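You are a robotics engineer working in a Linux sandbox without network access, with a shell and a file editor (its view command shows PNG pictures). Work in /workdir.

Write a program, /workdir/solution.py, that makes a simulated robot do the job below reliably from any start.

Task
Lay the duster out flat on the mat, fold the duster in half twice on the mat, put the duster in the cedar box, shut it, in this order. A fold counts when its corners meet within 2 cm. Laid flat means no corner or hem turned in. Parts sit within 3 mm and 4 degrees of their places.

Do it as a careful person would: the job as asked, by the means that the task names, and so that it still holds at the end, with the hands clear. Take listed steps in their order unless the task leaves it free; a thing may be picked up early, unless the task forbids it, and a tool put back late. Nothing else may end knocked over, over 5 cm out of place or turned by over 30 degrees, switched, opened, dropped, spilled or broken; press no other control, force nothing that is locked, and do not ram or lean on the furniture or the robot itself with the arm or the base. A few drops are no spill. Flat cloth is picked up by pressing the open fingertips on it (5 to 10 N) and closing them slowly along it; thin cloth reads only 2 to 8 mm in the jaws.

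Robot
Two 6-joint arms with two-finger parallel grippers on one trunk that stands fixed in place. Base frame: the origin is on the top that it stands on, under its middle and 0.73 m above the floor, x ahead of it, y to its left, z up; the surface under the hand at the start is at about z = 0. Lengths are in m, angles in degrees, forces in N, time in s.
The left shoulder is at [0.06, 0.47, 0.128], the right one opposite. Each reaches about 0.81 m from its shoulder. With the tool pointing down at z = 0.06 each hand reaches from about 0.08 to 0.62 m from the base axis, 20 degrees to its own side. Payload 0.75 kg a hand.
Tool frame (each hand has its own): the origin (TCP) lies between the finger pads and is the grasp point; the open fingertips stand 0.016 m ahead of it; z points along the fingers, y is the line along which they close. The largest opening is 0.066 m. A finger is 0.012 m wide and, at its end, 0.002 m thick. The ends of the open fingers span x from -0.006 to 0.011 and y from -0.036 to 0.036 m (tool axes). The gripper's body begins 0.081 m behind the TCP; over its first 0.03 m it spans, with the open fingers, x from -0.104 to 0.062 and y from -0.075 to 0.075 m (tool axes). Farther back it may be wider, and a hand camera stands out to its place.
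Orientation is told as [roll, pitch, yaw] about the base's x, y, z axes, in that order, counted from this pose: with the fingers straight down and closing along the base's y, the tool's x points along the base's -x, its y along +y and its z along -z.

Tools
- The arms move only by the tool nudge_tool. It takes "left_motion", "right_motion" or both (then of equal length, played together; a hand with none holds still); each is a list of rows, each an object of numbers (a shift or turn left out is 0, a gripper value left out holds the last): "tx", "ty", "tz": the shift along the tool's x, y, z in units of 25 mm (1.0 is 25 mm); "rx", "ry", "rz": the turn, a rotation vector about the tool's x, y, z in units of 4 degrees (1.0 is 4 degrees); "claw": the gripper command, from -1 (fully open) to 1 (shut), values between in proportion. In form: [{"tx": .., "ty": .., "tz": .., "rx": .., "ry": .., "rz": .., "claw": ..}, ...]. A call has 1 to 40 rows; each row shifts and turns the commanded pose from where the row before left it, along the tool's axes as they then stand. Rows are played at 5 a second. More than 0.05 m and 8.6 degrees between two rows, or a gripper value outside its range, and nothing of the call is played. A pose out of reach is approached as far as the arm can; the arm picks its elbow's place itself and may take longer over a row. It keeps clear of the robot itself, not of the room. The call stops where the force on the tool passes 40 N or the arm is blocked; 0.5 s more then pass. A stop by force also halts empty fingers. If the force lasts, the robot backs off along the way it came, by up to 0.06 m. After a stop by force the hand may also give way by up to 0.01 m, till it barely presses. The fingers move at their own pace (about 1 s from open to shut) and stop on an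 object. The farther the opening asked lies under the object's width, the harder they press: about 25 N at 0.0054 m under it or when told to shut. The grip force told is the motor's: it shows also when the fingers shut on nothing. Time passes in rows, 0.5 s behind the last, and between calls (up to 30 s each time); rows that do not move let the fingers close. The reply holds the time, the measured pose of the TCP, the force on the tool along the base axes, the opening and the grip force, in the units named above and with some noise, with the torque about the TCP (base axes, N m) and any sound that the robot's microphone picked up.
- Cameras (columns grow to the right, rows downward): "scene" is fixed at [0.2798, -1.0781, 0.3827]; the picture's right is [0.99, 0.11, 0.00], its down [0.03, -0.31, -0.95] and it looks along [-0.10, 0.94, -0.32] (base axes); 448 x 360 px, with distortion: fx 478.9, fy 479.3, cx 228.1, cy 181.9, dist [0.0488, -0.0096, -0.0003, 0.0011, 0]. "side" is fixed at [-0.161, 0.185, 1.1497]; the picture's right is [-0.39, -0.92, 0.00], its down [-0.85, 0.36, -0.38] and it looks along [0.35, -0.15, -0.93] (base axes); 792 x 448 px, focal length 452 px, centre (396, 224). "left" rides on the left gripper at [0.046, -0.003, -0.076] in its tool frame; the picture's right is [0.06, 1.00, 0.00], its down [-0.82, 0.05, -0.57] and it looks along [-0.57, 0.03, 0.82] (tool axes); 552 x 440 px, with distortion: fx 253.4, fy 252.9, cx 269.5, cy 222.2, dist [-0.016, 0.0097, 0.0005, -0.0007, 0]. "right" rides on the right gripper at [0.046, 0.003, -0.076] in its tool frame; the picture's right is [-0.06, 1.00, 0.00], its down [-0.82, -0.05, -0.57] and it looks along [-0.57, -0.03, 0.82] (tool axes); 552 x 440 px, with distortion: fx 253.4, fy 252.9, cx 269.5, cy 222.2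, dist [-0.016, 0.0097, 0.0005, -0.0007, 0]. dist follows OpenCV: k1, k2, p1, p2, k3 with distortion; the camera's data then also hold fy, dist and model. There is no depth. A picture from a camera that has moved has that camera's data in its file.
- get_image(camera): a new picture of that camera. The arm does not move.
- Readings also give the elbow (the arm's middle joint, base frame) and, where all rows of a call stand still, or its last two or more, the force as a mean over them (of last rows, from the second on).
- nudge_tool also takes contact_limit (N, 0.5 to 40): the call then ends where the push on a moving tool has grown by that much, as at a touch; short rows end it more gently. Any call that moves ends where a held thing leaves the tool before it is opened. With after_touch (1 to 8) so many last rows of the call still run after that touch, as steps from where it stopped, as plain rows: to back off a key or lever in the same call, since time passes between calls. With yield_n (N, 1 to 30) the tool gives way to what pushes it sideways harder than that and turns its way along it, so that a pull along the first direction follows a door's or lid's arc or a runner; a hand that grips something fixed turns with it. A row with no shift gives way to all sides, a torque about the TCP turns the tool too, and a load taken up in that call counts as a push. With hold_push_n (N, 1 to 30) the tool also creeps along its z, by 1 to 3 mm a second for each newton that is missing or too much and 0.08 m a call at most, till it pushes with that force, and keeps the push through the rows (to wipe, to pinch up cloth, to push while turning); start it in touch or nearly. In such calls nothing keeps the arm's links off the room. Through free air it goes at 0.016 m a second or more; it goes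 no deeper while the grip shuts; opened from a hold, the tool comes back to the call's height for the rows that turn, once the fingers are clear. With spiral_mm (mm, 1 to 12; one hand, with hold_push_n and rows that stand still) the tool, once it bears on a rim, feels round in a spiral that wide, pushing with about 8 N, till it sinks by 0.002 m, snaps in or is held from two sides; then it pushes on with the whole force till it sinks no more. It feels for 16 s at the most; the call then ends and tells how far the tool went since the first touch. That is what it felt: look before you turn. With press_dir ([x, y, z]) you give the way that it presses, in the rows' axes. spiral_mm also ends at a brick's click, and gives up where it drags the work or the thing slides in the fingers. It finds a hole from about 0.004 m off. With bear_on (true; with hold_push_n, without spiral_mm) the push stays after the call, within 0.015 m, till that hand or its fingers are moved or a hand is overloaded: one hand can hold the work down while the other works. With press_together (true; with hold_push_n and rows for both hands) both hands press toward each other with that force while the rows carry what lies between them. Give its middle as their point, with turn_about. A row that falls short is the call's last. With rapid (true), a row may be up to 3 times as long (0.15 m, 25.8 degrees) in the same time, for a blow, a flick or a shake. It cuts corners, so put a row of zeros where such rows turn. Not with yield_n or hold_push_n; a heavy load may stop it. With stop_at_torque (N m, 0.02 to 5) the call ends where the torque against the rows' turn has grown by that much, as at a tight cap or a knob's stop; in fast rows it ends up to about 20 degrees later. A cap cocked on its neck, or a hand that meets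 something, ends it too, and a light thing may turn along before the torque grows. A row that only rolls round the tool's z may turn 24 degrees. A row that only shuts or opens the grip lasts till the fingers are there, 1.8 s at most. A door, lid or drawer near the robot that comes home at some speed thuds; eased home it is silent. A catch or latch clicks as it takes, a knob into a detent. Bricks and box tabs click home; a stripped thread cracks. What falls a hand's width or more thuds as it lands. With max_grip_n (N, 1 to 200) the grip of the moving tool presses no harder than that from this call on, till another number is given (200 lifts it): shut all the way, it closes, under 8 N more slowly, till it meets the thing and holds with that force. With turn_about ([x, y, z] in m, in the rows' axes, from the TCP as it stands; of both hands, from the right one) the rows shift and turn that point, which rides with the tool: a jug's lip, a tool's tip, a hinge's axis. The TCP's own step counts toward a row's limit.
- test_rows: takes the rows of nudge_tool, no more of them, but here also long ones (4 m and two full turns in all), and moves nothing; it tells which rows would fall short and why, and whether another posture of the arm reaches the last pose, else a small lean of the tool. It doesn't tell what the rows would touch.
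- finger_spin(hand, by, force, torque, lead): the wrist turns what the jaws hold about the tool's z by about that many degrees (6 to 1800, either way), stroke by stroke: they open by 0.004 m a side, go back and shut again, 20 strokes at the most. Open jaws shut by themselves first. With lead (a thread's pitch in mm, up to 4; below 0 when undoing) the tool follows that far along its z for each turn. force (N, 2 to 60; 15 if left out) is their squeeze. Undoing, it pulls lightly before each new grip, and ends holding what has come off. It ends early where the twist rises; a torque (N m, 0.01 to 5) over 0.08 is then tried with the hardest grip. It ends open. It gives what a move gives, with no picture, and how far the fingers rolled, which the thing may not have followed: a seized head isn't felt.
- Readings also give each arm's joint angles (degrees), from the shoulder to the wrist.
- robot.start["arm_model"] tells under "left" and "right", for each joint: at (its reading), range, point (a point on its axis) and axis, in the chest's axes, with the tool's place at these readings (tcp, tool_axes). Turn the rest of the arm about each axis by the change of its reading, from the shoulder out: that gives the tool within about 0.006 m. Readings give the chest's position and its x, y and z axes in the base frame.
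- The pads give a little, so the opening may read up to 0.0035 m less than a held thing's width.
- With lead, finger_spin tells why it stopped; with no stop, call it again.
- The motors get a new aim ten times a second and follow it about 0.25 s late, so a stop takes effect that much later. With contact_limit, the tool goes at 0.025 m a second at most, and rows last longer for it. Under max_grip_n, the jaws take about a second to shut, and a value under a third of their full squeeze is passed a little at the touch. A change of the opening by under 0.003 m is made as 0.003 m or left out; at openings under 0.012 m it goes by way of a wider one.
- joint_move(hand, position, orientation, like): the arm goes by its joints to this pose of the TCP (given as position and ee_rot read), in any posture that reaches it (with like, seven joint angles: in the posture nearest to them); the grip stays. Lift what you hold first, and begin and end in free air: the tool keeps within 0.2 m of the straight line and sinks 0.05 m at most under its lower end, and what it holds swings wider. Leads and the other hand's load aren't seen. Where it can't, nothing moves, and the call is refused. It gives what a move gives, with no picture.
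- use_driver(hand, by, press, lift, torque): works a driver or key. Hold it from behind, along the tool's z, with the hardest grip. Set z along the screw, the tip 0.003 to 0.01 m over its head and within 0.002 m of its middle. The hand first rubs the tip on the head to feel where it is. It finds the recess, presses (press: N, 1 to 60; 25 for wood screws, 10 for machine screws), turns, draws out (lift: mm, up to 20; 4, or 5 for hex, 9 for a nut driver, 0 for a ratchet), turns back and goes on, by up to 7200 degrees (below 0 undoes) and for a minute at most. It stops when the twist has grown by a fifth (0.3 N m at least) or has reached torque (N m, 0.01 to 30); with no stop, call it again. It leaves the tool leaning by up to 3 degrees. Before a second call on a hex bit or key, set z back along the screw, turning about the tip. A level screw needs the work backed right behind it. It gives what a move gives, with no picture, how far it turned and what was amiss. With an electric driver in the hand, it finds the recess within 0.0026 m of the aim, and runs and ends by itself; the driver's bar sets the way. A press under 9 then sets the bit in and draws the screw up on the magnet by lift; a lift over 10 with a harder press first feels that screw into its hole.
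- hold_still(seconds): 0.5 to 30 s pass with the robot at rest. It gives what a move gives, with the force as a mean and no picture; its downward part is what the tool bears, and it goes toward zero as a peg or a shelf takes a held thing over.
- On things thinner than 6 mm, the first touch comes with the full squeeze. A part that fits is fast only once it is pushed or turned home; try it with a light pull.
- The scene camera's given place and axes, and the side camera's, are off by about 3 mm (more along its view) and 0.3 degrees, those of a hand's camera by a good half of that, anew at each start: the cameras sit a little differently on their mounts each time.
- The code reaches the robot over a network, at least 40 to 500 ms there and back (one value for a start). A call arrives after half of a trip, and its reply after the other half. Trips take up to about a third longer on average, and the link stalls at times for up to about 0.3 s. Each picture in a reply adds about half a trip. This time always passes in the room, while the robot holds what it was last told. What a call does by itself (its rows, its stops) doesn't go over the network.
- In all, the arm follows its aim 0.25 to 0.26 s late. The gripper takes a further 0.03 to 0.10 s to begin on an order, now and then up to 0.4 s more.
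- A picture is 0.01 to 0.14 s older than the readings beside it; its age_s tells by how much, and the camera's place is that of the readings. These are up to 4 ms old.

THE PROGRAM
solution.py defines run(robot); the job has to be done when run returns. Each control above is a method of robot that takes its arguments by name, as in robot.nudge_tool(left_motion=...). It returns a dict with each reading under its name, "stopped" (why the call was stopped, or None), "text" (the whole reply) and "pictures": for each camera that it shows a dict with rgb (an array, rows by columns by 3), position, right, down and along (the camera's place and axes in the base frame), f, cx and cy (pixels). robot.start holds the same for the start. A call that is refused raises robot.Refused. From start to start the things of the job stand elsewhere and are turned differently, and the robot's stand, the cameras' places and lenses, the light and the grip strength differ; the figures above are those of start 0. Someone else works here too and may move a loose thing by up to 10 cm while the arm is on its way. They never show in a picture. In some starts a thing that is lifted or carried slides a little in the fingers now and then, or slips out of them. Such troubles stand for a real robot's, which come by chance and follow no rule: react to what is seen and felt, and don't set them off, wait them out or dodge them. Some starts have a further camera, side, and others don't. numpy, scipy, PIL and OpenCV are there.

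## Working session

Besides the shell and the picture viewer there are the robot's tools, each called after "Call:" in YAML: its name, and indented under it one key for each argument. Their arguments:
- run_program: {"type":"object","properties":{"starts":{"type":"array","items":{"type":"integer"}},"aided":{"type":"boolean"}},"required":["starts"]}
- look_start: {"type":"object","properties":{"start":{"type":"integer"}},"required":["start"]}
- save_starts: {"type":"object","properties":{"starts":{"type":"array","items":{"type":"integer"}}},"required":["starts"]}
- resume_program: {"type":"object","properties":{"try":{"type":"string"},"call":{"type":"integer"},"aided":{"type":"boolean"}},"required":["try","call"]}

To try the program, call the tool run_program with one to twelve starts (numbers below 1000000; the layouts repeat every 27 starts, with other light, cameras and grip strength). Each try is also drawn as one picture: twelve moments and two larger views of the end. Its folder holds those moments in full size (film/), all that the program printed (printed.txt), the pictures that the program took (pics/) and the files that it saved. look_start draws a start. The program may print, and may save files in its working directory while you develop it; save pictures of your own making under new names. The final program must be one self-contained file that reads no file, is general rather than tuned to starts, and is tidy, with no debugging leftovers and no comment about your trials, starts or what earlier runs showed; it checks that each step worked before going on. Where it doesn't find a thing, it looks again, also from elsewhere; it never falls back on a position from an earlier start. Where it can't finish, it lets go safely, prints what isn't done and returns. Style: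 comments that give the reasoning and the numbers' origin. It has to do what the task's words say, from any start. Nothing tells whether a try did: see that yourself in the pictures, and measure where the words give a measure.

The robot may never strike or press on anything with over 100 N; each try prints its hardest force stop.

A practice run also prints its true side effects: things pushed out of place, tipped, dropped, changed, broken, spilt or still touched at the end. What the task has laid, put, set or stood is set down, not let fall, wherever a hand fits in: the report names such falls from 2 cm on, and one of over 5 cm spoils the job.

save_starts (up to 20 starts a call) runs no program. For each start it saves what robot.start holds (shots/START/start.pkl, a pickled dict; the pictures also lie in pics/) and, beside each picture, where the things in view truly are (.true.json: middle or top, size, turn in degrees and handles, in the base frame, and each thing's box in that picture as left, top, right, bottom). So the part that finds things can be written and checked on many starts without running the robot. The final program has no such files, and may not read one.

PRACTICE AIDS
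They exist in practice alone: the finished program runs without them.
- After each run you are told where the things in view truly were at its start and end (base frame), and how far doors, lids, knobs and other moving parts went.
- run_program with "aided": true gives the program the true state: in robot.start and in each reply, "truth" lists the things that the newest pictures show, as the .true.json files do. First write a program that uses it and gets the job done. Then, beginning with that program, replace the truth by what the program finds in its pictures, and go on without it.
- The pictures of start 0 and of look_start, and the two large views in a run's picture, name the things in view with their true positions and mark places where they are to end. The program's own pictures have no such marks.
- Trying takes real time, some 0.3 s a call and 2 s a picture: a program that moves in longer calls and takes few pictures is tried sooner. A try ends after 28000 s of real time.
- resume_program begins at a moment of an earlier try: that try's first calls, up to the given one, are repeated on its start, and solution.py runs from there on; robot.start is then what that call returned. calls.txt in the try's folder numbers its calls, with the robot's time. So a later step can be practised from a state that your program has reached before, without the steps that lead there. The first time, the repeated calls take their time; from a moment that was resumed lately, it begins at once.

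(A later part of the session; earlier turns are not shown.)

```bash
cd /workdir; for s in 30 31 32 33 34 35; do echo "=== $s"; grep -E "QUAD|ACT|STEP|TROUBLE|STOP|CRASH" runs/060_start$s/log.txt | grep -v "held thing left" | cut -c1-230; done
```

```text
=== 30
QUAD 1 start t42 #36 open 0.37 mid [250, -423] sides [129, 201, 164, 230] diag [253, 266] blunt [58, 1, 34, 24] tip [165, 83, 140, 149] stray 42 true sides [80, 205, 156, 132] diag [244, 150] open 0.37 top 0.044 z[11, 19, 5, 1]
ACT corner True [27] t78 #47
QUAD 2 corner t87 #58 open 0.41 mid [284, -237] sides [119, 279, 127, 279] diag [278, 329] blunt [24, 15, 35, 20] tip [141, 164, 111, 113] stray 50 true sides [127, 201, 115, 190] diag [297, 127] open 0.41 top 0.041 z[1, 13, 1, 3]
ACT ends missed [0, 31] t109 #69
QUAD 3 ends-m t119 #78 open 0.43 mid [288, -242] sides [127, 265, 136, 304] diag [293, 332] blunt [42, 14, 36, 24] tip [175, 168, 105, 105] stray 54 true sides [129, 189, 115, 189] diag [291, 127] open 0.42 top 0.037 z[1, 17, 1, 4
ACT ends True [23, 23] t145 #89
QUAD 4 ends t152 #95 open 0.48 mid [393, -195] sides [58, 301, 248, 243] diag [346, 241] blunt [10, 6, 22, 7] tip [117, 153, 69, 107] stray 19 true sides [234, 226, 182, 216] diag [328, 51] open 0.46 top 0.035 z[1, 1, 18, 1]
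ACT hem True [31, 23] t184 #109
QUAD 5 hem t196 #120 open 0.93 mid [179, -122] sides [275, 268, 255, 238] diag [370, 362] blunt [5, 7, 8, 1] tip [109, 105, 126, 125] stray 8 true sides [238, 271, 262, 251] diag [359, 363] open 0.89 top 0.026 z[1, 1, 1, 16]
ACT hem True [23, 39] t235 #137
QUAD 6 hem t248 #148 open 0.92 mid [201, -142] sides [268, 247, 270, 242] diag [353, 373] blunt [9, 8, 9, 4] tip [104, 125, 168, 116] stray 23 true sides [253, 249, 273, 272] diag [363, 377] open 0.9 top 0.024 z[1, 1, 10, 1]
ACT hem True [23, 31] t286 #165
QUAD 7 hem t300 #176 open 0.95 mid [186, -131] sides [268, 255, 268, 277] diag [367, 387] blunt [14, 0, 31, 11] tip [100, 104, 171, 105] stray 24 true sides [267, 217, 256, 269] diag [378, 333] open 0.93 top 0.02 z[1, 6, 5, 1]
ACT hem True [43, 31] t339 #193
QUAD 8 hem t353 #204 open 0.98 mid [188, -143] sides [275, 280, 265, 244] diag [387, 365] blunt [6, 4, 10, 17] tip [113, 106, 127, 102] stray 13 true sides [274, 272, 238, 256] diag [378, 356] open 0.95 top 0.017 z[1, 7, 1, 1]
ACT hem True [27, 27] t384 #217
QUAD 9 hem t400 #232 open 0.99 mid [341, -79] sides [266, 269, 268, 271] diag [382, 377] blunt [5, 2, 5, 23] tip [103, 95, 117, 155] stray 16 true sides [270, 265, 247, 244] diag [380, 344] open 0.98 top 0.014 z[1, 6, 1, 1]
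ACT hem True [31, 23] t436 #249
QUAD 10 hem t450 #260 open 0.96 mid [210, -141] sides [274, 270, 261, 259] diag [379, 373] blunt [3, 8, 27, 19] tip [113, 128, 126, 137] stray 18 true sides [224, 268, 240, 245] diag [349, 341] open 0.94 top 0.018 z[1, 1, 1, 1]
=== 31
QUAD 1 start t48 #36 open 0.36 mid [310, -469] sides [141, 184, 183, 197] diag [223, 274] blunt [46, 1, 32, 14] tip [170, 88, 162, 133] stray 38 true sides [83, 205, 185, 118] diag [255, 140] open 0.36 top 0.053 z[14, 16, 14, 1]
ACT corner True [29] t82 #46
QUAD 2 corner t93 #57 open 0.36 mid [283, -251] sides [41, 357, 192, 227] diag [360, 243] blunt [1, 20, 17, 4] tip [114, 129, 115, 132] stray 16 true sides [120, 238, 192, 191] diag [354, 76] open 0.37 top 0.042 z[3, 3, 3, 1]
ACT ends True [24, 24] t127 #71
QUAD 3 ends t137 #80 open 0.52 mid [351, -115] sides [256, 384, 196, 196] diag [267, 428] blunt [1, 25, 11, 127] tip [136, 117, 77, 168] stray 86 true sides [270, 243, 216, 244] diag [377, 42] open 0.51 top 0.025 z[1, 11, 2, 1]
ACT corner True [14] t169 #91
QUAD 4 corner t179 #99 open 0.45 mid [244, -208] sides [117, 239, 218, 272] diag [217, 367] blunt [36, 21, 2, 29] tip [174, 93, 116, 114] stray 33 true sides [174, 194, 216, 216] diag [21, 322] open 0.45 top 0.048 z[34, 34, 1, 7]
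ACT ends missed [0, 51] t204 #108
QUAD 5 ends-m t220 #117 open 0.46 mid [247, -167] sides [245, 142, 127, 360] diag [351, 230] blunt [24, 8, 39, 24] tip [139, 134, 170, 129] stray 33 true sides [189, 212, 209, 210] diag [23, 324] open 0.46 top 0.046 z[29, 1, 6, 6]
ACT ends True [26, 80] t251 #128
QUAD 6 ends t263 #137 open 0.48 mid [357, -111] sides [156, 336, 207, 236] diag [267, 379] blunt [7, 3, 17, 116] tip [150, 120, 141, 171] stray 69 true sides [217, 187, 245, 162] diag [83, 322] open 0.46 top 0.04 z[1, 16, 10, 3]
ACT corner True [80] t294 #148
QUAD 7 corner t304 #156 open 0.49 mid [271, -188] sides [183, 303, 180, 256] diag [238, 405] blunt [11, 7, 8, 83] tip [174, 127, 125, 124] stray 49 true sides [190, 152, 215, 156] diag [60, 337] open 0.48 top 0.045 z[3, 25, 10, 10
 #167 t322.6 l 12 [0.3372, -0.1085, 0.0201] [-2.2, -29.6, -99.4] F [3.46, -5.36, 6.92] w 0.0331 0.8  STOP stopped in row 3 (right hand): the force on the tool passed its limit at 40 N (the readings are from after the 
 #167 t322.6 r 12 [0.2637, -0.3507, 0.0164] [-0.2, 0.0, 81.9] F [-5.93, -4.4, 19.24] w 0.0403 0.2  STOP stopped in row 3 (right hand): the force on the tool passed its limit at 40 N (the readings are from after the 
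 #168 t325.5 l 11 [0.3365, -0.1096, 0.0202] [-1.7, -29.4, -100.0] F [-4.78, 6.8, 6.04] w 0.0042 0.6  STOP stopped in row 8 (right hand): the force on the tool passed its limit at 40 N (the readings are from after the 
 #168 t325.5 r 11 [0.2636, -0.3493, 0.0163] [-0.1, 0.1, 82.1] F [-10.2, -7.46, 25.88] w 0.0059 0.0  STOP stopped in row 8 (right hand): the force on the tool passed its limit at 40 N (the readings are from after the 
ACT ends True [22, 22] t335 #172
QUAD 8 ends t345 #181 open 0.52 mid [357, -148] sides [231, 340, 135, 304] diag [409, 313] blunt [122, 1, 18, 40] tip [175, 71, 128, 172] stray 73 true sides [268, 196, 255, 231] diag [77, 332] open 0.49 top 0.041 z[2, 20, 9, 2]
ACT hem True [29, 21] t377 #194
QUAD 9 hem t390 #205 open 1.04 mid [214, -140] sides [275, 271, 272, 275] diag [382, 391] blunt [2, 6, 6, 2] tip [108, 104, 124, 115] stray 5 true sides [272, 267, 261, 263] diag [379, 373] open 0.99 top 0.026 z[4, 26, 1, 8]
QUAD 10 hem t400 #214 open 1.03 mid [214, -140] sides [274, 271, 272, 276] diag [383, 390] blunt [3, 19, 5, 2] tip [113, 150, 117, 115] stray 13 true sides [272, 267, 261, 263] diag [379, 373] open 0.99 top 0.026 z[4, 26, 1, 8]
ACT hem True [22, 24] t435 #230
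QUAD 11 hem t449 #241 open 1.03 mid [212, -143] sides [270, 271, 275, 270] diag [380, 387] blunt [3, 4, 4, 2] tip [117, 117, 106, 105] stray 6 true sides [266, 272, 266, 263] diag [387, 367] open 0.99 top 0.023 z[7, 4, 23, 1]
QUAD 12 hem t461 #253 open 1.02 mid [212, -143] sides [271, 271, 273, 272] diag [379, 389] blunt [3, 5, 10, 3] tip [114, 116, 129, 105] stray 7 true sides [266, 272, 266, 263] diag [387, 367] open 0.99 top 0.023 z[7, 4, 23, 1]
=== 32
QUAD 1 start t54 #36 open 0.29 mid [261, -459] sides [118, 156, 174, 192] diag [177, 266] blunt [26, 3, 13, 21] tip [171, 82, 120, 102] stray 24 true sides [77, 200, 205, 58] diag [250, 86] open 0.3 top 0.057 z[25, 6, 7, 3]
ACT corner True [27] t90 #47
QUAD 2 corner t101 #58 open 0.41 mid [267, -205] sides [75, 329, 148, 398] diag [338, 415] blunt [48, 2, 2, 71] tip [141, 60, 141, 111] stray 40 true sides [177, 204, 173, 209] diag [379, 54] open 0.42 top 0.034 z[8, 8, 6, 6]
ACT ends True [24, 24] t136 #74
QUAD 3 ends t148 #83 open 0.61 mid [400, -167] sides [261, 87, 342, 309] diag [276, 404] blunt [6, 2, 50, 35] tip [113, 104, 166, 111] stray 50 true sides [217, 245, 255, 273] diag [379, 60] open 0.59 top 0.032 z[1, 1, 1, 4]
ACT hem True [27, 27] t185 #98
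QUAD 4 hem t201 #109 open 1.02 mid [209, -148] sides [271, 268, 273, 272] diag [378, 390] blunt [3, 3, 2, 2] tip [96, 107, 103, 116] stray 3 true sides [275, 271, 276, 270] diag [393, 379] open 0.99 top 0.006 z[2, 3, 4, 4]
QUAD 5 hem t215 #121 open 1.03 mid [209, -148] sides [273, 270, 272, 273] diag [378, 390] blunt [4, 2, 1, 1] tip [108, 105, 94, 114] stray 4 true sides [275, 271, 276, 270] diag [393, 379] open 0.99 top 0.006 z[2, 3, 4, 4]
STEP F1 t215 #121
ACT F1 True [21, 27] t251 #136
QUAD 6 F1 t266 #145 open 0.53 mid [215, -113] sides [276, 140, 271, 136] diag [308, 305] blunt [4, 4, 5, 2] tip [118, 115, 115, 115] stray 3 true sides [6, 270, 8, 268] diag [276, 263] open 0.52 top 0.013 z[3, 1, 1, 1]
STEP F2 t266 #145
ACT F2 True [36, 39] t307 #164
QUAD 7 F2 t316 #170 open 0.28 mid [251, -121] sides [149, 137, 127, 155] diag [194, 206] blunt [13, 12, 4, 5] tip [128, 130, 137, 116] stray 10 true sides [11, 23, 39, 50] diag [13, 57] open 0.27 top 0.036 z[5, 1, 1, 1]
STEP stow t316 #170
ACT beak True 0.0027 [-15, -12, 16] t332 #179
QUAD 8 box t348 #185 open 0.27 mid [294, 200] sides [150, 136, 152, 138] diag [205, 202] blunt [24, 3, 11, 21] tip [128, 105, 139, 116] stray 20 true sides [11, 44, 73, 18] diag [55, 29] open 0.29 top 0.043 z[19, 19, 19, 18]
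QUAD 9 box t354 #188 open 0.32 mid [301, 200] sides [201, 140, 148, 154] diag [241, 211] blunt [44, 5, 11, 12] tip [117, 105, 136, 115] stray 31 true sides [11, 44, 73, 18] diag [55, 29] open 0.29 top 0.043 z[18, 19, 19, 18]
ACT fetch True [18] t390 #201
QUAD 10 fetch t408 #214 open 0.42 mid [234, -56] sides [173, 252, 119, 329] diag [329, 314] blunt [19, 54, 8, 72] tip [137, 160, 133, 141] stray 54 true sides [93, 220, 198, 165] diag [313, 103] open 0.43 top 0.044 z[1, 2, 17, 17]
ACT corner True [30] t440 #225
QUAD 11 corner t450 #233 open 0.38 mid [266, -234] sides [132, 215, 172, 363] diag [318, 316] blunt [17, 32, 70, 32] tip [111, 163, 175, 98] stray 63 true sides [165, 193, 197, 231] diag [350, 93] open 0.38 top 0.037 z[1, 1, 1, 1]
ACT ends True [111, 45] t490 #247
QUAD 12 ends t501 #256 open 0.50 mid [359, -146] sides [127, 369, 231, 361] diag [366, 435] blunt [63, 11, 3, 162] tip [171, 115, 115, 172] stray 97 true sides [201, 269, 248, 246] diag [373, 46] open 0.5 top 0.026 z[11, 11, 9, 1]
ACT hem True [33, 9] t540 #271
QUAD 13 hem t558 #286 open 0.82 mid [253, -75] sides [282, 261, 228, 218] diag [348, 348] blunt [6, 8, 48, 10] tip [115, 115, 175, 139] stray 34 true sides [228, 194, 222, 271] diag [357, 280] open 0.79 top 0.025 z[4, 9, 1, 1]
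ACT hem True [18, 21] t603 #303
QUAD 14 hem t618 #314 open 0.98 mid [201, -142] sides [268, 271, 270, 268] diag [385, 376] blunt [6, 3, 5, 27] tip [107, 102, 105, 105] stray 27 true sides [268, 265, 258, 207] diag [379, 322] open 0.94 top 0.019 z[6, 15, 9, 2]
ACT hem True [30, 24] t656 #331
QUAD 15 hem t671 #342 open 1.03 mid [287, -145] sides [268, 273, 274, 271] diag [386, 382] blunt [6, 1, 3, 5] tip [117, 104, 105, 114] stray 4 true sides [270, 272, 271, 266] diag [383, 381] open 0.99 top 0.01 z[6, 9, 3, 1]
=== 33
QUAD 1 start t45 #36 open 0.30 mid [370, -464] sides [123, 165, 179, 229] diag [233, 257] blunt [52, 9, 35, 49] tip [158, 147, 114, 97] stray 45 true sides [78, 235, 209, 100] diag [270, 136] open 0.36 top 0.052 z[1, 19, 23, 2]
ACT corner True [31] t81 #47
QUAD 2 corner t90 #58 open 0.25 mid [273, -254] sides [138, 262, 84, 218] diag [247, 278] blunt [60, 10, 9, 28] tip [156, 97, 64, 83] stray 48 true sides [104, 235, 177, 230] diag [337, 140] open 0.4 top 0.039 z[1, 17, 1, 1]
ACT ends True [28, 22] t127 #74
QUAD 3 ends t134 #80 open 0.49 mid [365, -87] sides [240, 347, 117, 206] diag [265, 370] blunt [15, 21, 4, 80] tip [148, 90, 101, 177] stray 64 true sides [247, 248, 229, 267] diag [345, 28] open 0.48 top 0.031 z[1, 1, 1, 1]
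ACT hem True [19, 25] t167 #94
QUAD 4 hem t181 #105 open 0.61 mid [195, -136] sides [253, 261, 255, 252] diag [365, 356] blunt [14, 118, 14, 3] tip [118, 72, 60, 105] stray 101 true sides [268, 267, 256, 222] diag [366, 350] open 0.96 top 0.017 z[1, 1, 4, 1]
ACT hem True [22, 31] t215 #120
QUAD 5 hem t229 #131 open 0.94 mid [203, -150] sides [266, 273, 264, 248] diag [371, 372] blunt [15, 8, 8, 3] tip [134, 116, 122, 116] stray 35 true sides [267, 270, 249, 216] diag [362, 344] open 0.95 top 0.017 z[1, 2, 4, 1]
ACT hem True [28, 25] t264 #145
QUAD 6 hem t277 #156 open 0.85 mid [203, -141] sides [254, 268, 259, 268] diag [371, 371] blunt [8, 6, 2, 2] tip [119, 116, 99, 117] stray 73 true sides [263, 275, 265, 237] diag [358, 377] open 0.97 top 0.016 z[1, 1, 5, 2]
ACT hem True [31, 34] t312 #170
QUAD 7 hem t325 #181 open 0.82 mid [205, -134] sides [270, 267, 256, 271] diag [377, 375] blunt [5, 6, 8, 2] tip [107, 116, 134, 85] stray 102 true sides [272, 270, 265, 263] diag [384, 373] open 0.98 top 0.012 z[4, 1, 1, 1]
ACT hem True [25, 22] t360 #193
QUAD 8 hem t376 #208 open 0.91 mid [350, -75] sides [275, 266, 249, 257] diag [367, 373] blunt [6, 6, 11, 21] tip [113, 105, 138, 132] stray 40 true sides [276, 270, 196, 258] diag [361, 342] open 0.9 top 0.032 z[6, 1, 1, 1]
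ACT hem True [22, 31] t412 #224
QUAD 9 hem t426 #235 open 0.99 mid [211, -126] sides [272, 272, 265, 273] diag [384, 380] blunt [3, 10, 6, 14] tip [116, 126, 124, 115] stray 52 true sides [267, 254, 265, 272] diag [386, 362] open 0.98 top 0.012 z[1, 1, 1, 1]
ACT hem True [22, 22] t466 #250
QUAD 10 hem t481 #265 open 0.87 mid [253, -72] sides [245, 271, 284, 274] diag [392, 366] blunt [3, 1, 13, 4] tip [97, 80, 113, 108] stray 80 true sides [272, 269, 265, 274] diag [388, 376] open 1.0 top 0.011 z[1, 1, 1, 4]
=== 34
QUAD 1 start t59 #39 open 0.32 mid [343, -473] sides [171, 132, 163, 204] diag [199, 263] blunt [51, 6, 10, 15] tip [158, 117, 119, 101] stray 35 true sides [79, 220, 203, 80] diag [254, 121] open 0.33 top 0.053 z[1, 10, 1, 2]
ACT corner True [25] t92 #49
QUAD 2 corner t105 #60 open 0.51 mid [282, -212] sides [125, 373, 162, 315] diag [341, 397] blunt [31, 38, 59, 25] tip [169, 61, 153, 172] stray 43 true sides [191, 189, 231, 153] diag [379, 47] open 0.52 top 0.028 z[26, 26, 1, 1]
ACT ends missed [0, 28] t134 #74
 #75 t135.3 l 4 [0.2854, -0.0865, 0.0204] [0.5, -9.8, -83.5] F [8.52, -21.1, -0.67] w 0.04 0.1  STOP stopped in row 1 (right hand): the force on the tool passed its limit at 59 N (the readings are from after the 
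 #75 t135.3 r 4 [0.2704, -0.3547, 0.0166] [2.1, -0.9, 92.1] F [-10.66, -6.2, 25.61] w 0.0198 0.0  STOP stopped in row 1 (right hand): the force on the tool passed its limit at 59 N (the readings are from after the 
QUAD 3 ends-m t144 #83 open 0.53 mid [277, -215] sides [118, 362, 169, 325] diag [334, 402] blunt [33, 28, 48, 33] tip [169, 84, 162, 152] stray 37 true sides [191, 194, 238, 151] diag [385, 47] open 0.53 top 0.023 z[22, 22, 1, 1]
ACT ends True [22, 34] t177 #97
QUAD 4 ends t189 #106 open 0.56 mid [348, -166] sides [155, 386, 226, 250] diag [418, 305] blunt [95, 1, 29, 38] tip [169, 87, 120, 173] stray 70 true sides [228, 255, 235, 243] diag [380, 23] open 0.56 top 0.022 z[1, 2, 1, 1]
ACT hem True [25, 0] t230 #122
QUAD 5 hem t245 #133 open 1.00 mid [211, -153] sides [270, 268, 273, 269] diag [372, 391] blunt [26, 1, 4, 4] tip [172, 90, 110, 104] stray 19 true sides [273, 271, 241, 237] diag [393, 325] open 0.97 top 0.011 z[1, 8, 1, 1]
ACT hem missed [31, 0] t276 #146
QUAD 6 hem-m t291 #155 open 0.99 mid [209, -150] sides [276, 271, 257, 272] diag [370, 391] blunt [28, 6, 3, 3] tip [166, 101, 102, 107] stray 19 true sides [262, 272, 244, 241] diag [392, 323] open 0.96 top 0.014 z[1, 7, 2, 1]
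ACT hem True [28, 28] t325 #168
QUAD 7 hem t340 #179 open 1.02 mid [289, -141] sides [273, 274, 272, 272] diag [382, 390] blunt [27, 3, 2, 4] tip [164, 97, 105, 105] stray 20 true sides [273, 276, 244, 243] diag [392, 337] open 0.99 top 0.008 z[1, 4, 3, 1]
ACT hem True [31, 22] t384 #194
QUAD 8 hem t399 #205 open 1.03 mid [204, -140] sides [273, 275, 270, 273] diag [388, 384] blunt [0, 27, 3, 4] tip [105, 161, 105, 97] stray 19 true sides [272, 275, 243, 246] diag [392, 337] open 0.99 top 0.007 z[1, 1, 5, 2]
ACT hem True [31, 31] t440 #220
QUAD 9 hem t456 #231 open 1.02 mid [203, -145] sides [273, 272, 274, 272] diag [383, 389] blunt [3, 4, 28, 2] tip [94, 115, 164, 105] stray 20 true sides [273, 273, 242, 244] diag [391, 335] open 0.99 top 0.007 z[2, 1, 1, 6]
ACT hem True [34, 37] t491 #243
QUAD 10 hem t511 #258 open 1.03 mid [252, -82] sides [273, 272, 275, 275] diag [385, 389] blunt [3, 3, 27, 1] tip [104, 105, 168, 105] stray 20 true sides [277, 270, 252, 244] diag [390, 345] open 0.99 top 0.014 z[2, 1, 1, 6]
=== 35
QUAD 1 start t47 #39 open 0.27 mid [278, -456] sides [152, 144, 155, 171] diag [167, 262] blunt [35, 11, 3, 21] tip [111, 108, 136, 122] stray 31 true sides [86, 189, 187, 75] diag [236, 114] open 0.29 top 0.052 z[19, 17, 7, 1]
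ACT corner True [19] t75 #50
QUAD 2 corner t85 #61 open 0.40 mid [254, -213] sides [163, 342, 141, 237] diag [247, 383] blunt [21, 12, 13, 75] tip [164, 69, 143, 173] stray 46 true sides [97, 262, 164, 193] diag [356, 98] open 0.4 top 0.032 z[1, 2, 1, 1]
ACT ends True [22, 21] t119 #80
QUAD 3 ends t128 #89 open 0.42 mid [353, -158] sides [194, 364, 172, 269] diag [416, 292] blunt [130, 1, 22, 40] tip [177, 93, 102, 173] stray 82 true sides [258, 226, 240, 225] diag [353, 35] open 0.41 top 0.043 z[1, 2, 6, 11]
ACT hem True [21, 35] t161 #103
QUAD 4 hem t173 #114 open 0.49 mid [180, -230] sides [109, 399, 221, 255] diag [414, 297] blunt [79, 3, 29, 24] tip [171, 91, 104, 151] stray 61 true sides [204, 209, 265, 223] diag [385, 78] open 0.49 top 0.025 z[6, 6, 3, 1]
ACT ends True [34, 34] t203 #126
QUAD 5 ends t216 #135 open 0.46 mid [370, -152] sides [77, 383, 218, 407] diag [392, 438] blunt [58, 3, 15, 156] tip [170, 62, 63, 172] stray 89 true sides [212, 207, 267, 232] diag [388, 81] open 0.45 top 0.026 z[11, 11, 15, 7]
ACT corner True [34] t252 #146
QUAD 6 corner t262 #157 open 0.29 mid [280, -247] sides [200, 78, 150, 194] diag [241, 184] blunt [7, 7, 2, 9] tip [99, 147, 122, 131] stray 43 true sides [135, 182, 229, 183] diag [47, 58] open 0.29 top 0.035 z[1, 1, 1, 1]
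ACT corner True [29] t295 #168
QUAD 7 corner t305 #176 open 0.29 mid [263, -219] sides [99, 355, 114, 206] diag [290, 291] blunt [14, 7, 23, 13] tip [159, 132, 105, 163] stray 21 true sides [216, 115, 175, 157] diag [331, 61] open 0.3 top 0.038 z[3, 1, 4, 4]
ACT ends True [27, 22] t341 #193
QUAD 8 ends t351 #202 open 0.32 mid [381, -130] sides [160, 359, 126, 243] diag [265, 381] blunt [13, 20, 1, 94] tip [129, 116, 58, 175] stray 60 true sides [208, 153, 191, 178] diag [336, 39] open 0.32 top 0.038 z[1, 1, 14, 14]
ACT corner True [35] t387 #216
QUAD 9 corner t397 #224 open 0.33 mid [283, -227] sides [83, 286, 130, 309] diag [298, 331] blunt [17, 35, 46, 1] tip [145, 99, 168, 168] stray 46 true sides [209, 135, 171, 189] diag [340, 44] open 0.35 top 0.035 z[7, 7, 1, 1]
ACT ends True [35, 30] t428 #237
QUAD 10 ends t436 #246 open 0.51 mid [443, -154] sides [235, 278, 250, 252] diag [364, 354] blunt [3, 157, 3, 2] tip [98, 167, 66, 101] stray 111 true sides [249, 255, 255, 213] diag [378, 37] open 0.5 top 0.023 z[7, 7, 9, 3]
```

```bash
cd /workdir; cat src/10_base.py src/20_arm.py
```

```text
import itertools

import cv2
import numpy as np
from scipy import ndimage
from scipy.optimize import least_squares

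# ---------------------------------------------------------------- geometry

UP = np.array([0.0, 0.0, 1.0])
FINGERS_DOWN = np.diag([-1.0, 1.0, -1.0])   # the tool's axes at roll = pitch = yaw = 0
TIP_AHEAD = 0.016                           # fingertips ahead of the TCP
FULL_OPENING = 0.066


class Trouble(Exception):
    """A step cannot be carried out as planned."""


def vec(*parts):
    return np.hstack(parts).astype(float)


def norm(v):
    return float(np.linalg.norm(v))


def unit(v):
    return np.asarray(v, float) / max(norm(v), 1e-12)


def heading(degrees):
    return vec(np.cos(np.radians(degrees)), np.sin(np.radians(degrees)))


def bearing(v):
    return float(np.degrees(np.arctan2(v[1], v[0])))


def across(v):
    """The level vector a quarter turn to the left of v."""
    return vec(-v[1], v[0])


def wrap(angle, period=360.0):
    return (angle + period / 2) % period - period / 2


def rotation(rotvec):
    return cv2.Rodrigues(np.asarray(rotvec, float))[0]


def rotvec_of(R):
    axis = 0.5 * vec(R[2, 1] - R[1, 2], R[0, 2] - R[2, 0], R[1, 0] - R[0, 1])
    cosine = (np.trace(R) - 1) / 2
    if cosine < -0.99:
        return cv2.Rodrigues(np.ascontiguousarray(R))[0].ravel()
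    return unit(axis) * np.arctan2(norm(axis), cosine)


def spin(axis, degrees):
    return rotation(np.eye(3)["xyz".index(axis)] * np.radians(degrees))


def pose_of(position, R):
    T = np.eye(4)
    T[:3, :3], T[:3, 3] = R, position
    return T


def inverse(T):
    return pose_of(-T[:3, :3].T @ T[:3, 3], T[:3, :3].T)


def shifted(T, by):
    return pose_of(T[:3, 3] + by, T[:3, :3])


def between(A, B, share):
    turn = rotvec_of(A[:3, :3].T @ B[:3, :3])
    return pose_of(A[:3, 3] + share * (B[:3, 3] - A[:3, 3]), A[:3, :3] @ rotation(share * turn))


def attitude(yaw, lean=0.0):
    """Fingers down, closing across the yaw, leaning toward the yaw: both tips stay level."""
    return spin("z", yaw) @ spin("y", -lean) @ FINGERS_DOWN


def tip_pose(point, R):
    """The TCP's pose that puts the fingertips at this point."""
    return pose_of(point - TIP_AHEAD * R[:, 2], R)


def tip_of(T):
    return T[:3, 3] + TIP_AHEAD * T[:3, 2]
# ---------------------------------------------------------------- the arms

# Spread of an arm's errors: six joint offsets (rad), then the shift of its foot, the shift of
# its camera on the mount (m) and the camera's turn (rad).  The sizes are those of the data sheet:
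# some millimetres and 2 to 6 degrees at the tool, mostly from the light wrist joints.
ERROR_SPREAD = vec(np.radians([0.5, 0.5, 0.5, 2.5, 2.5, 3.5]), [0.006] * 3, [0.002] * 3,
                   np.radians([0.2] * 3))

# A hand as three boxes in its tool's axes: the fingers' rail, the bracket with the camera, the wrist.
# The robot's own check of its rows leaves the bracket out, so two hands are kept apart here.
HAND_PARTS = np.array([[(-0.05, -0.076, -0.105), (0.03, 0.076, -0.075)],
                       [(-0.124, -0.025, -0.145), (0.062, 0.025, -0.085)],
                       [(-0.05, -0.04, -0.2), (0.05, 0.04, -0.1)]])
HAND = np.vstack([list(itertools.product(*np.linspace(low, high, 5).T)) for low, high in HAND_PARTS])
HANDS_APART = 0.012


def placed(points, T):
    return points @ T[:3, :3].T + T[:3, 3]


def hands_gap(A, B):
    points = np.vstack([placed(HAND, inverse(A) @ B), placed(HAND, inverse(B) @ A)])[:, None]
    outside = np.maximum(np.maximum(HAND_PARTS[:, 0] - points, points - HAND_PARTS[:, 1]), 0)
    return np.linalg.norm(outside, axis=2).min()


class Arm:
    """One arm: its readings, its kinematics and its calibration.

    Poses are true ones, in the frame that the mat's grid fixes, unless they are called 'read'.
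    """

    def __init__(self, name, start):
        model = start["arm_model"][name]
        chest = pose_of(start["chest position"], np.array(start["chest axes"]).T)
        self.name = name
        self.joints = [i for i, axis in enumerate(model["axis"]) if any(axis)]
        self.axes = [unit(chest[:3, :3] @ model["axis"][i]) for i in self.joints]
        self.points = [(chest @ vec(model["point"][i], 1))[:3] for i in self.joints]
        self.rest_angles = np.radians(model["at"])[self.joints]
        self.limits = np.radians(model["range"])[self.joints]
        left, _, right = np.linalg.svd(np.array(model["tool_axes"]).T)
        self.rest_pose = chest @ pose_of(model["tcp"], left @ right)
        self.shoulder = self.points[1]
        self.errors = np.zeros(len(ERROR_SPREAD))
        self.update(start)
        self.forget_command()
        self.view = self.grey = None        # its camera's last picture, and the mat's colour in it

    def update(self, reply):
        roll, pitch, yaw = reply[self.name + "_ee_rot"]
        R = spin("z", yaw) @ spin("y", pitch) @ spin("x", roll) @ FINGERS_DOWN
        self.read_pose = pose_of(reply[self.name + "_position"], R)
        self.angles = np.radians(reply[self.name + "_joint angles"])[self.joints]
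        self.width = reply[self.name + "_width"]
        self.force = vec(reply.get(self.name + "_mean force", reply[self.name + "_ft_force"]))

    def forget_command(self):
        """After a stop or a regulated push the robot goes on from where the tool is."""
        self.command, self.command_angles = self.read_pose, self.angles

    def chain(self, angles):
        """The tool's pose at these joint angles, and the Jacobian there."""
        T, axes, points = np.eye(4), [], []
        for axis, point, change in zip(self.axes, self.points, angles - self.rest_angles):
            axes.append(T[:3, :3] @ axis)
            points.append(T[:3, :3] @ point + T[:3, 3])
            R = rotation(axis * change)
            T = T @ pose_of(point - R @ point, R)
        T = T @ self.rest_pose
        return T, np.hstack([np.cross(axes, T[:3, 3] - points), axes]).T

    def pose_at(self, angles, errors=None):
        errors = self.errors if errors is None else errors
        return shifted(self.chain(angles + errors[:6])[0], errors[6:9])

    def correction(self, angles, errors=None):
        """What turns a read pose at these joint readings into the true one."""
        return self.pose_at(angles, errors) @ inverse(self.chain(angles)[0])

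    def camera_pose(self, angles, told, errors=None):
        errors = self.errors if errors is None else errors
        return self.correction(angles, errors) @ told @ pose_of(errors[9:12], rotation(errors[12:]))

    @property
    def pose(self):
        return self.correction(self.angles) @ self.read_pose

    @property
    def aim(self):
        return self.correction(self.command_angles) @ self.command

    @property
    def tip(self):
        return tip_of(self.pose)

    def solve(self, pose, near=None, margin=2.0):
        """Joint readings that truly give this pose, or None if it is out of reach."""
        goal = shifted(pose, -self.errors[6:9])
        if near is None:
            near = self.posture_toward(pose)
        angles = near + self.errors[:6]
        for _ in range(40):
            T, J = self.chain(angles)
            miss = vec(goal[:3, 3] - T[:3, 3], rotvec_of(goal[:3, :3] @ T[:3, :3].T))
            if norm(miss) < 2e-5:
                angles = angles - self.errors[:6]
                room = np.minimum(angles - self.limits[:, 0], self.limits[:, 1] - angles)
                # A nearly straight elbow can neither feel nor hold a height.
                bent = angles[2] > np.radians(15 + margin)
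                return angles if bent and room.min() > np.radians(margin) else None
            step = np.linalg.solve(J.T @ J + 1e-6 * np.eye(6), J.T @ miss)
            angles = angles + step * min(1.0, 0.4 / np.abs(step).max())
        return None

    def posture_toward(self, pose):
        """An elbow-up posture that faces this pose, as a first guess for solve."""
        facing = bearing(pose[:3, 3] - self.shoulder)
        roll = wrap(bearing(pose[:3, 1]) - 90 - facing)
        sense = np.sign(self.axes[0][2])
        return np.radians([sense * facing, 15, 90, 0, 75, -sense * roll])

    def reaches(self, pose, margin=6.0):
        return self.solve(pose, margin=margin) is not None

    def toward(self, point, R):
        """The fingertips at this point, leaning outward from R as far as the reach calls for."""
        axis = -vec(across(unit((point - self.shoulder)[:2])), 0)
        for lean in range(0, 58, 3):
            pose = tip_pose(point, rotation(axis * np.radians(lean)) @ R)
            if self.reaches(pose):
                return pose
        raise Trouble(f"the {self.name} arm does not reach {np.round(point, 3)}")

    def rows(self, track):
        """Rows for a list of (pose, opening), and the command that they leave."""
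        rows, command, angles = [], self.command, self.command_angles
        for pose, opening in track:
            solved = None if pose is None else self.solve(pose, angles, margin=-10.0)
            angles = angles if solved is None else solved
            goal = command if pose is None else inverse(self.correction(angles)) @ pose
            step = inverse(command) @ goal
            amounts = vec(step[:3, 3] / 0.025, np.degrees(rotvec_of(step[:3, :3])) / 4)
            rows.append(dict(zip(("tx", "ty", "tz", "rx", "ry", "rz"), amounts.round(5).tolist())))
            if opening is not None:
                rows[-1]["claw"] = float(np.clip(1 - 2 * opening / FULL_OPENING, -1, 1))
            command = goal
        return rows, command, angles


class Rig:
    """Both arms and the cameras."""

    ROWS_PER_SECOND = 5
    MOST_ROWS = 40

    def __init__(self, robot):
        self.robot = robot
        self.left, self.right = Arm("left", robot.start), Arm("right", robot.start)
        self.arms = (self.left, self.right)
        for arm in self.arms:
            self.look(arm)

    def other(self, arm):
        return self.left if arm is self.right else self.right

    def play(self, tracks, **options):
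        """Plays {arm: [(pose or None, opening or None), ...]}; tells why it stopped, or None."""
        count = max(len(track) for track in tracks.values())
        tracks = {arm: track + [(None, None)] * (count - len(track)) for arm, track in tracks.items()}
        for first in range(0, count, self.MOST_ROWS):
            plans = {arm: arm.rows(track[first:first + self.MOST_ROWS]) for arm, track in tracks.items()}
            motions = {arm.name + "_motion": plan[0] for arm, plan in plans.items()}
            try:
                reply = self.robot.nudge_tool(**motions, **options)
            except self.robot.Refused as refusal:
                raise Trouble(f"a move was refused: {refusal}")
            for arm in self.arms:
                arm.update(reply)
            stopped = reply["stopped"] or ("out of reach" if "out of reach" in reply["text"] else None)
            for arm, (_, command, angles) in plans.items():
                arm.command, arm.command_angles = command, angles
                if stopped or "hold_push_n" in options:
                    arm.forget_command()
            if stopped:
                return stopped
        return None

    def move(self, ways, speed=0.18, opening=None, **options):
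        """Moves {arm: pose or list of poses} in step along straight lines, easing in and out."""
        ways = {arm: [arm.aim] + (way if isinstance(way, list) else [way]) for arm, way in ways.items()}
        # 38 degrees a second stays under the 8.6 degrees that a plain row may turn.
        times, turn_rate = [0.0], np.radians(76 if options.get("rapid") else 38)
        for leg in range(len(next(iter(ways.values()))) - 1):
            steps = [inverse(way[leg]) @ way[leg + 1] for way in ways.values()]
            needs = [max(norm(step[:3, 3]) / speed, norm(rotvec_of(step[:3, :3])) / turn_rate) for step in steps]
            times.append(times[-1] + max(1e-4, *needs))
        count = int(np.ceil(times[-1] * self.ROWS_PER_SECOND + 1.5))
        pace = np.minimum(1, np.minimum(np.arange(count) + 1, count - np.arange(count)) / 2)
        moments = np.cumsum(pace) / pace.sum() * times[-1]
        places = np.interp(moments, times, np.arange(len(times)))
        legs = np.minimum(places.astype(int), len(times) - 2)
        tracks = {arm: [(between(way[leg], way[leg + 1], place - leg), opening)
                        for leg, place in zip(legs, places)] for arm, way in ways.items()}
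        return self.play(tracks, **options)

    @staticmethod
    def ways(stages):
        """Each arm's poses in a list of {arm: pose}; an arm that a stage leaves out waits."""
        ways = {arm: [arm.aim] for stage in stages for arm in stage}
        for stage in stages:
            for arm, way in ways.items():
                way.append(stage.get(arm, way[-1]))
        return {arm: way[1:] for arm, way in ways.items()}

    def follow(self, stages, **options):
        return self.move(self.ways(stages), **options)

    def route(self, goals):
        """Stages to {arm: pose} along straight lines in the joints, which never wind a wrist up."""
        ends = {arm: arm.solve(pose) for arm, pose in goals.items()}
        if any(end is None for end in ends.values()):
            raise Trouble("a pose is out of reach")
        return [{arm: arm.pose_at(arm.command_angles + (end - arm.command_angles) * share)
                 for arm, end in ends.items()} for share in (0.25, 0.5, 0.75)] + [goals]

    def travel(self, goals, opening=FULL_OPENING):
        """Takes empty hands through free air."""
        stopped = self.follow(self.route(goals), speed=0.24, opening=opening)
        if stopped:
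            raise Trouble(f"a hand was stopped on its way: {stopped}")

    def allows(self, stages):
        """Whether the arms get through a list of {arm: pose} without meeting the robot itself."""
        if not all(arm.reaches(pose, margin=1.0) for stage in stages for arm, pose in stage.items()):
            return False
        pair = {arm: arm.aim for arm in self.arms}
        for stage in stages:
            before, pair = pair, {**pair, **stage}
            for share in (0.5, 1.0):
                if hands_gap(*(between(before[arm], pair[arm], share) for arm in self.arms)) < HANDS_APART:
                    return False
        motions = {arm.name + "_motion": arm.rows([(pose, None) for pose in way])[0]
                   for arm, way in self.ways(stages).items()}
        try:
            return "short" not in self.robot.test_rows(**motions)["text"]
        except self.robot.Refused:
            return False

    def settle(self, goals, within=0.0015, tries=3):
        """Friction leaves the soft joints short of their aim: aims past it by what is missing."""
        for _ in range(tries):
            misses = {arm: (goal[:3, 3] - arm.pose[:3, 3], goal[:3, :3] @ arm.pose[:3, :3].T)
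                      for arm, goal in goals.items()}
            if max(norm(shift) for shift, _ in misses.values()) > 0.025:
                raise Trouble("a hand is held back from its place")
            tracks = {arm: [(pose_of(arm.aim[:3, 3] + shift, turn @ arm.aim[:3, :3]), None), (None, None)]
                      for arm, (shift, turn) in misses.items()
                      if max(norm(shift), 0.2 * norm(rotvec_of(turn))) > within}
            if not tracks:
                return
            self.play(tracks)

    def sink_toward(self, arm, goal, heights):
        """Comes down over a pose in steps, and puts right on each what the last one missed.

        A joint that turns back loses some millimetres to friction, so the hand never stops sinking.
        """
        for height in heights:
            miss = goal[:3, 3] + UP * height - arm.pose[:3, 3]
            turn = goal[:3, :3] @ arm.pose[:3, :3].T
            aim = pose_of(arm.aim[:3, 3] + vec(miss[:2], min(miss[2], -0.001)), turn @ arm.aim[:3, :3])
            if self.play({arm: [(between(arm.aim, aim, 0.6), None), (aim, None)] + [(None, None)] * 3}):
                return

    def jaws(self, arms, opening, rows=2, **options):
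        return self.play({arm: [(None, opening)] * rows for arm in arms}, **options)

    def look(self, arm):
        picture = self.robot.get_image(camera=arm.name)["pictures"][arm.name]
        arm.view = View(picture, arm)
        return arm.view
```

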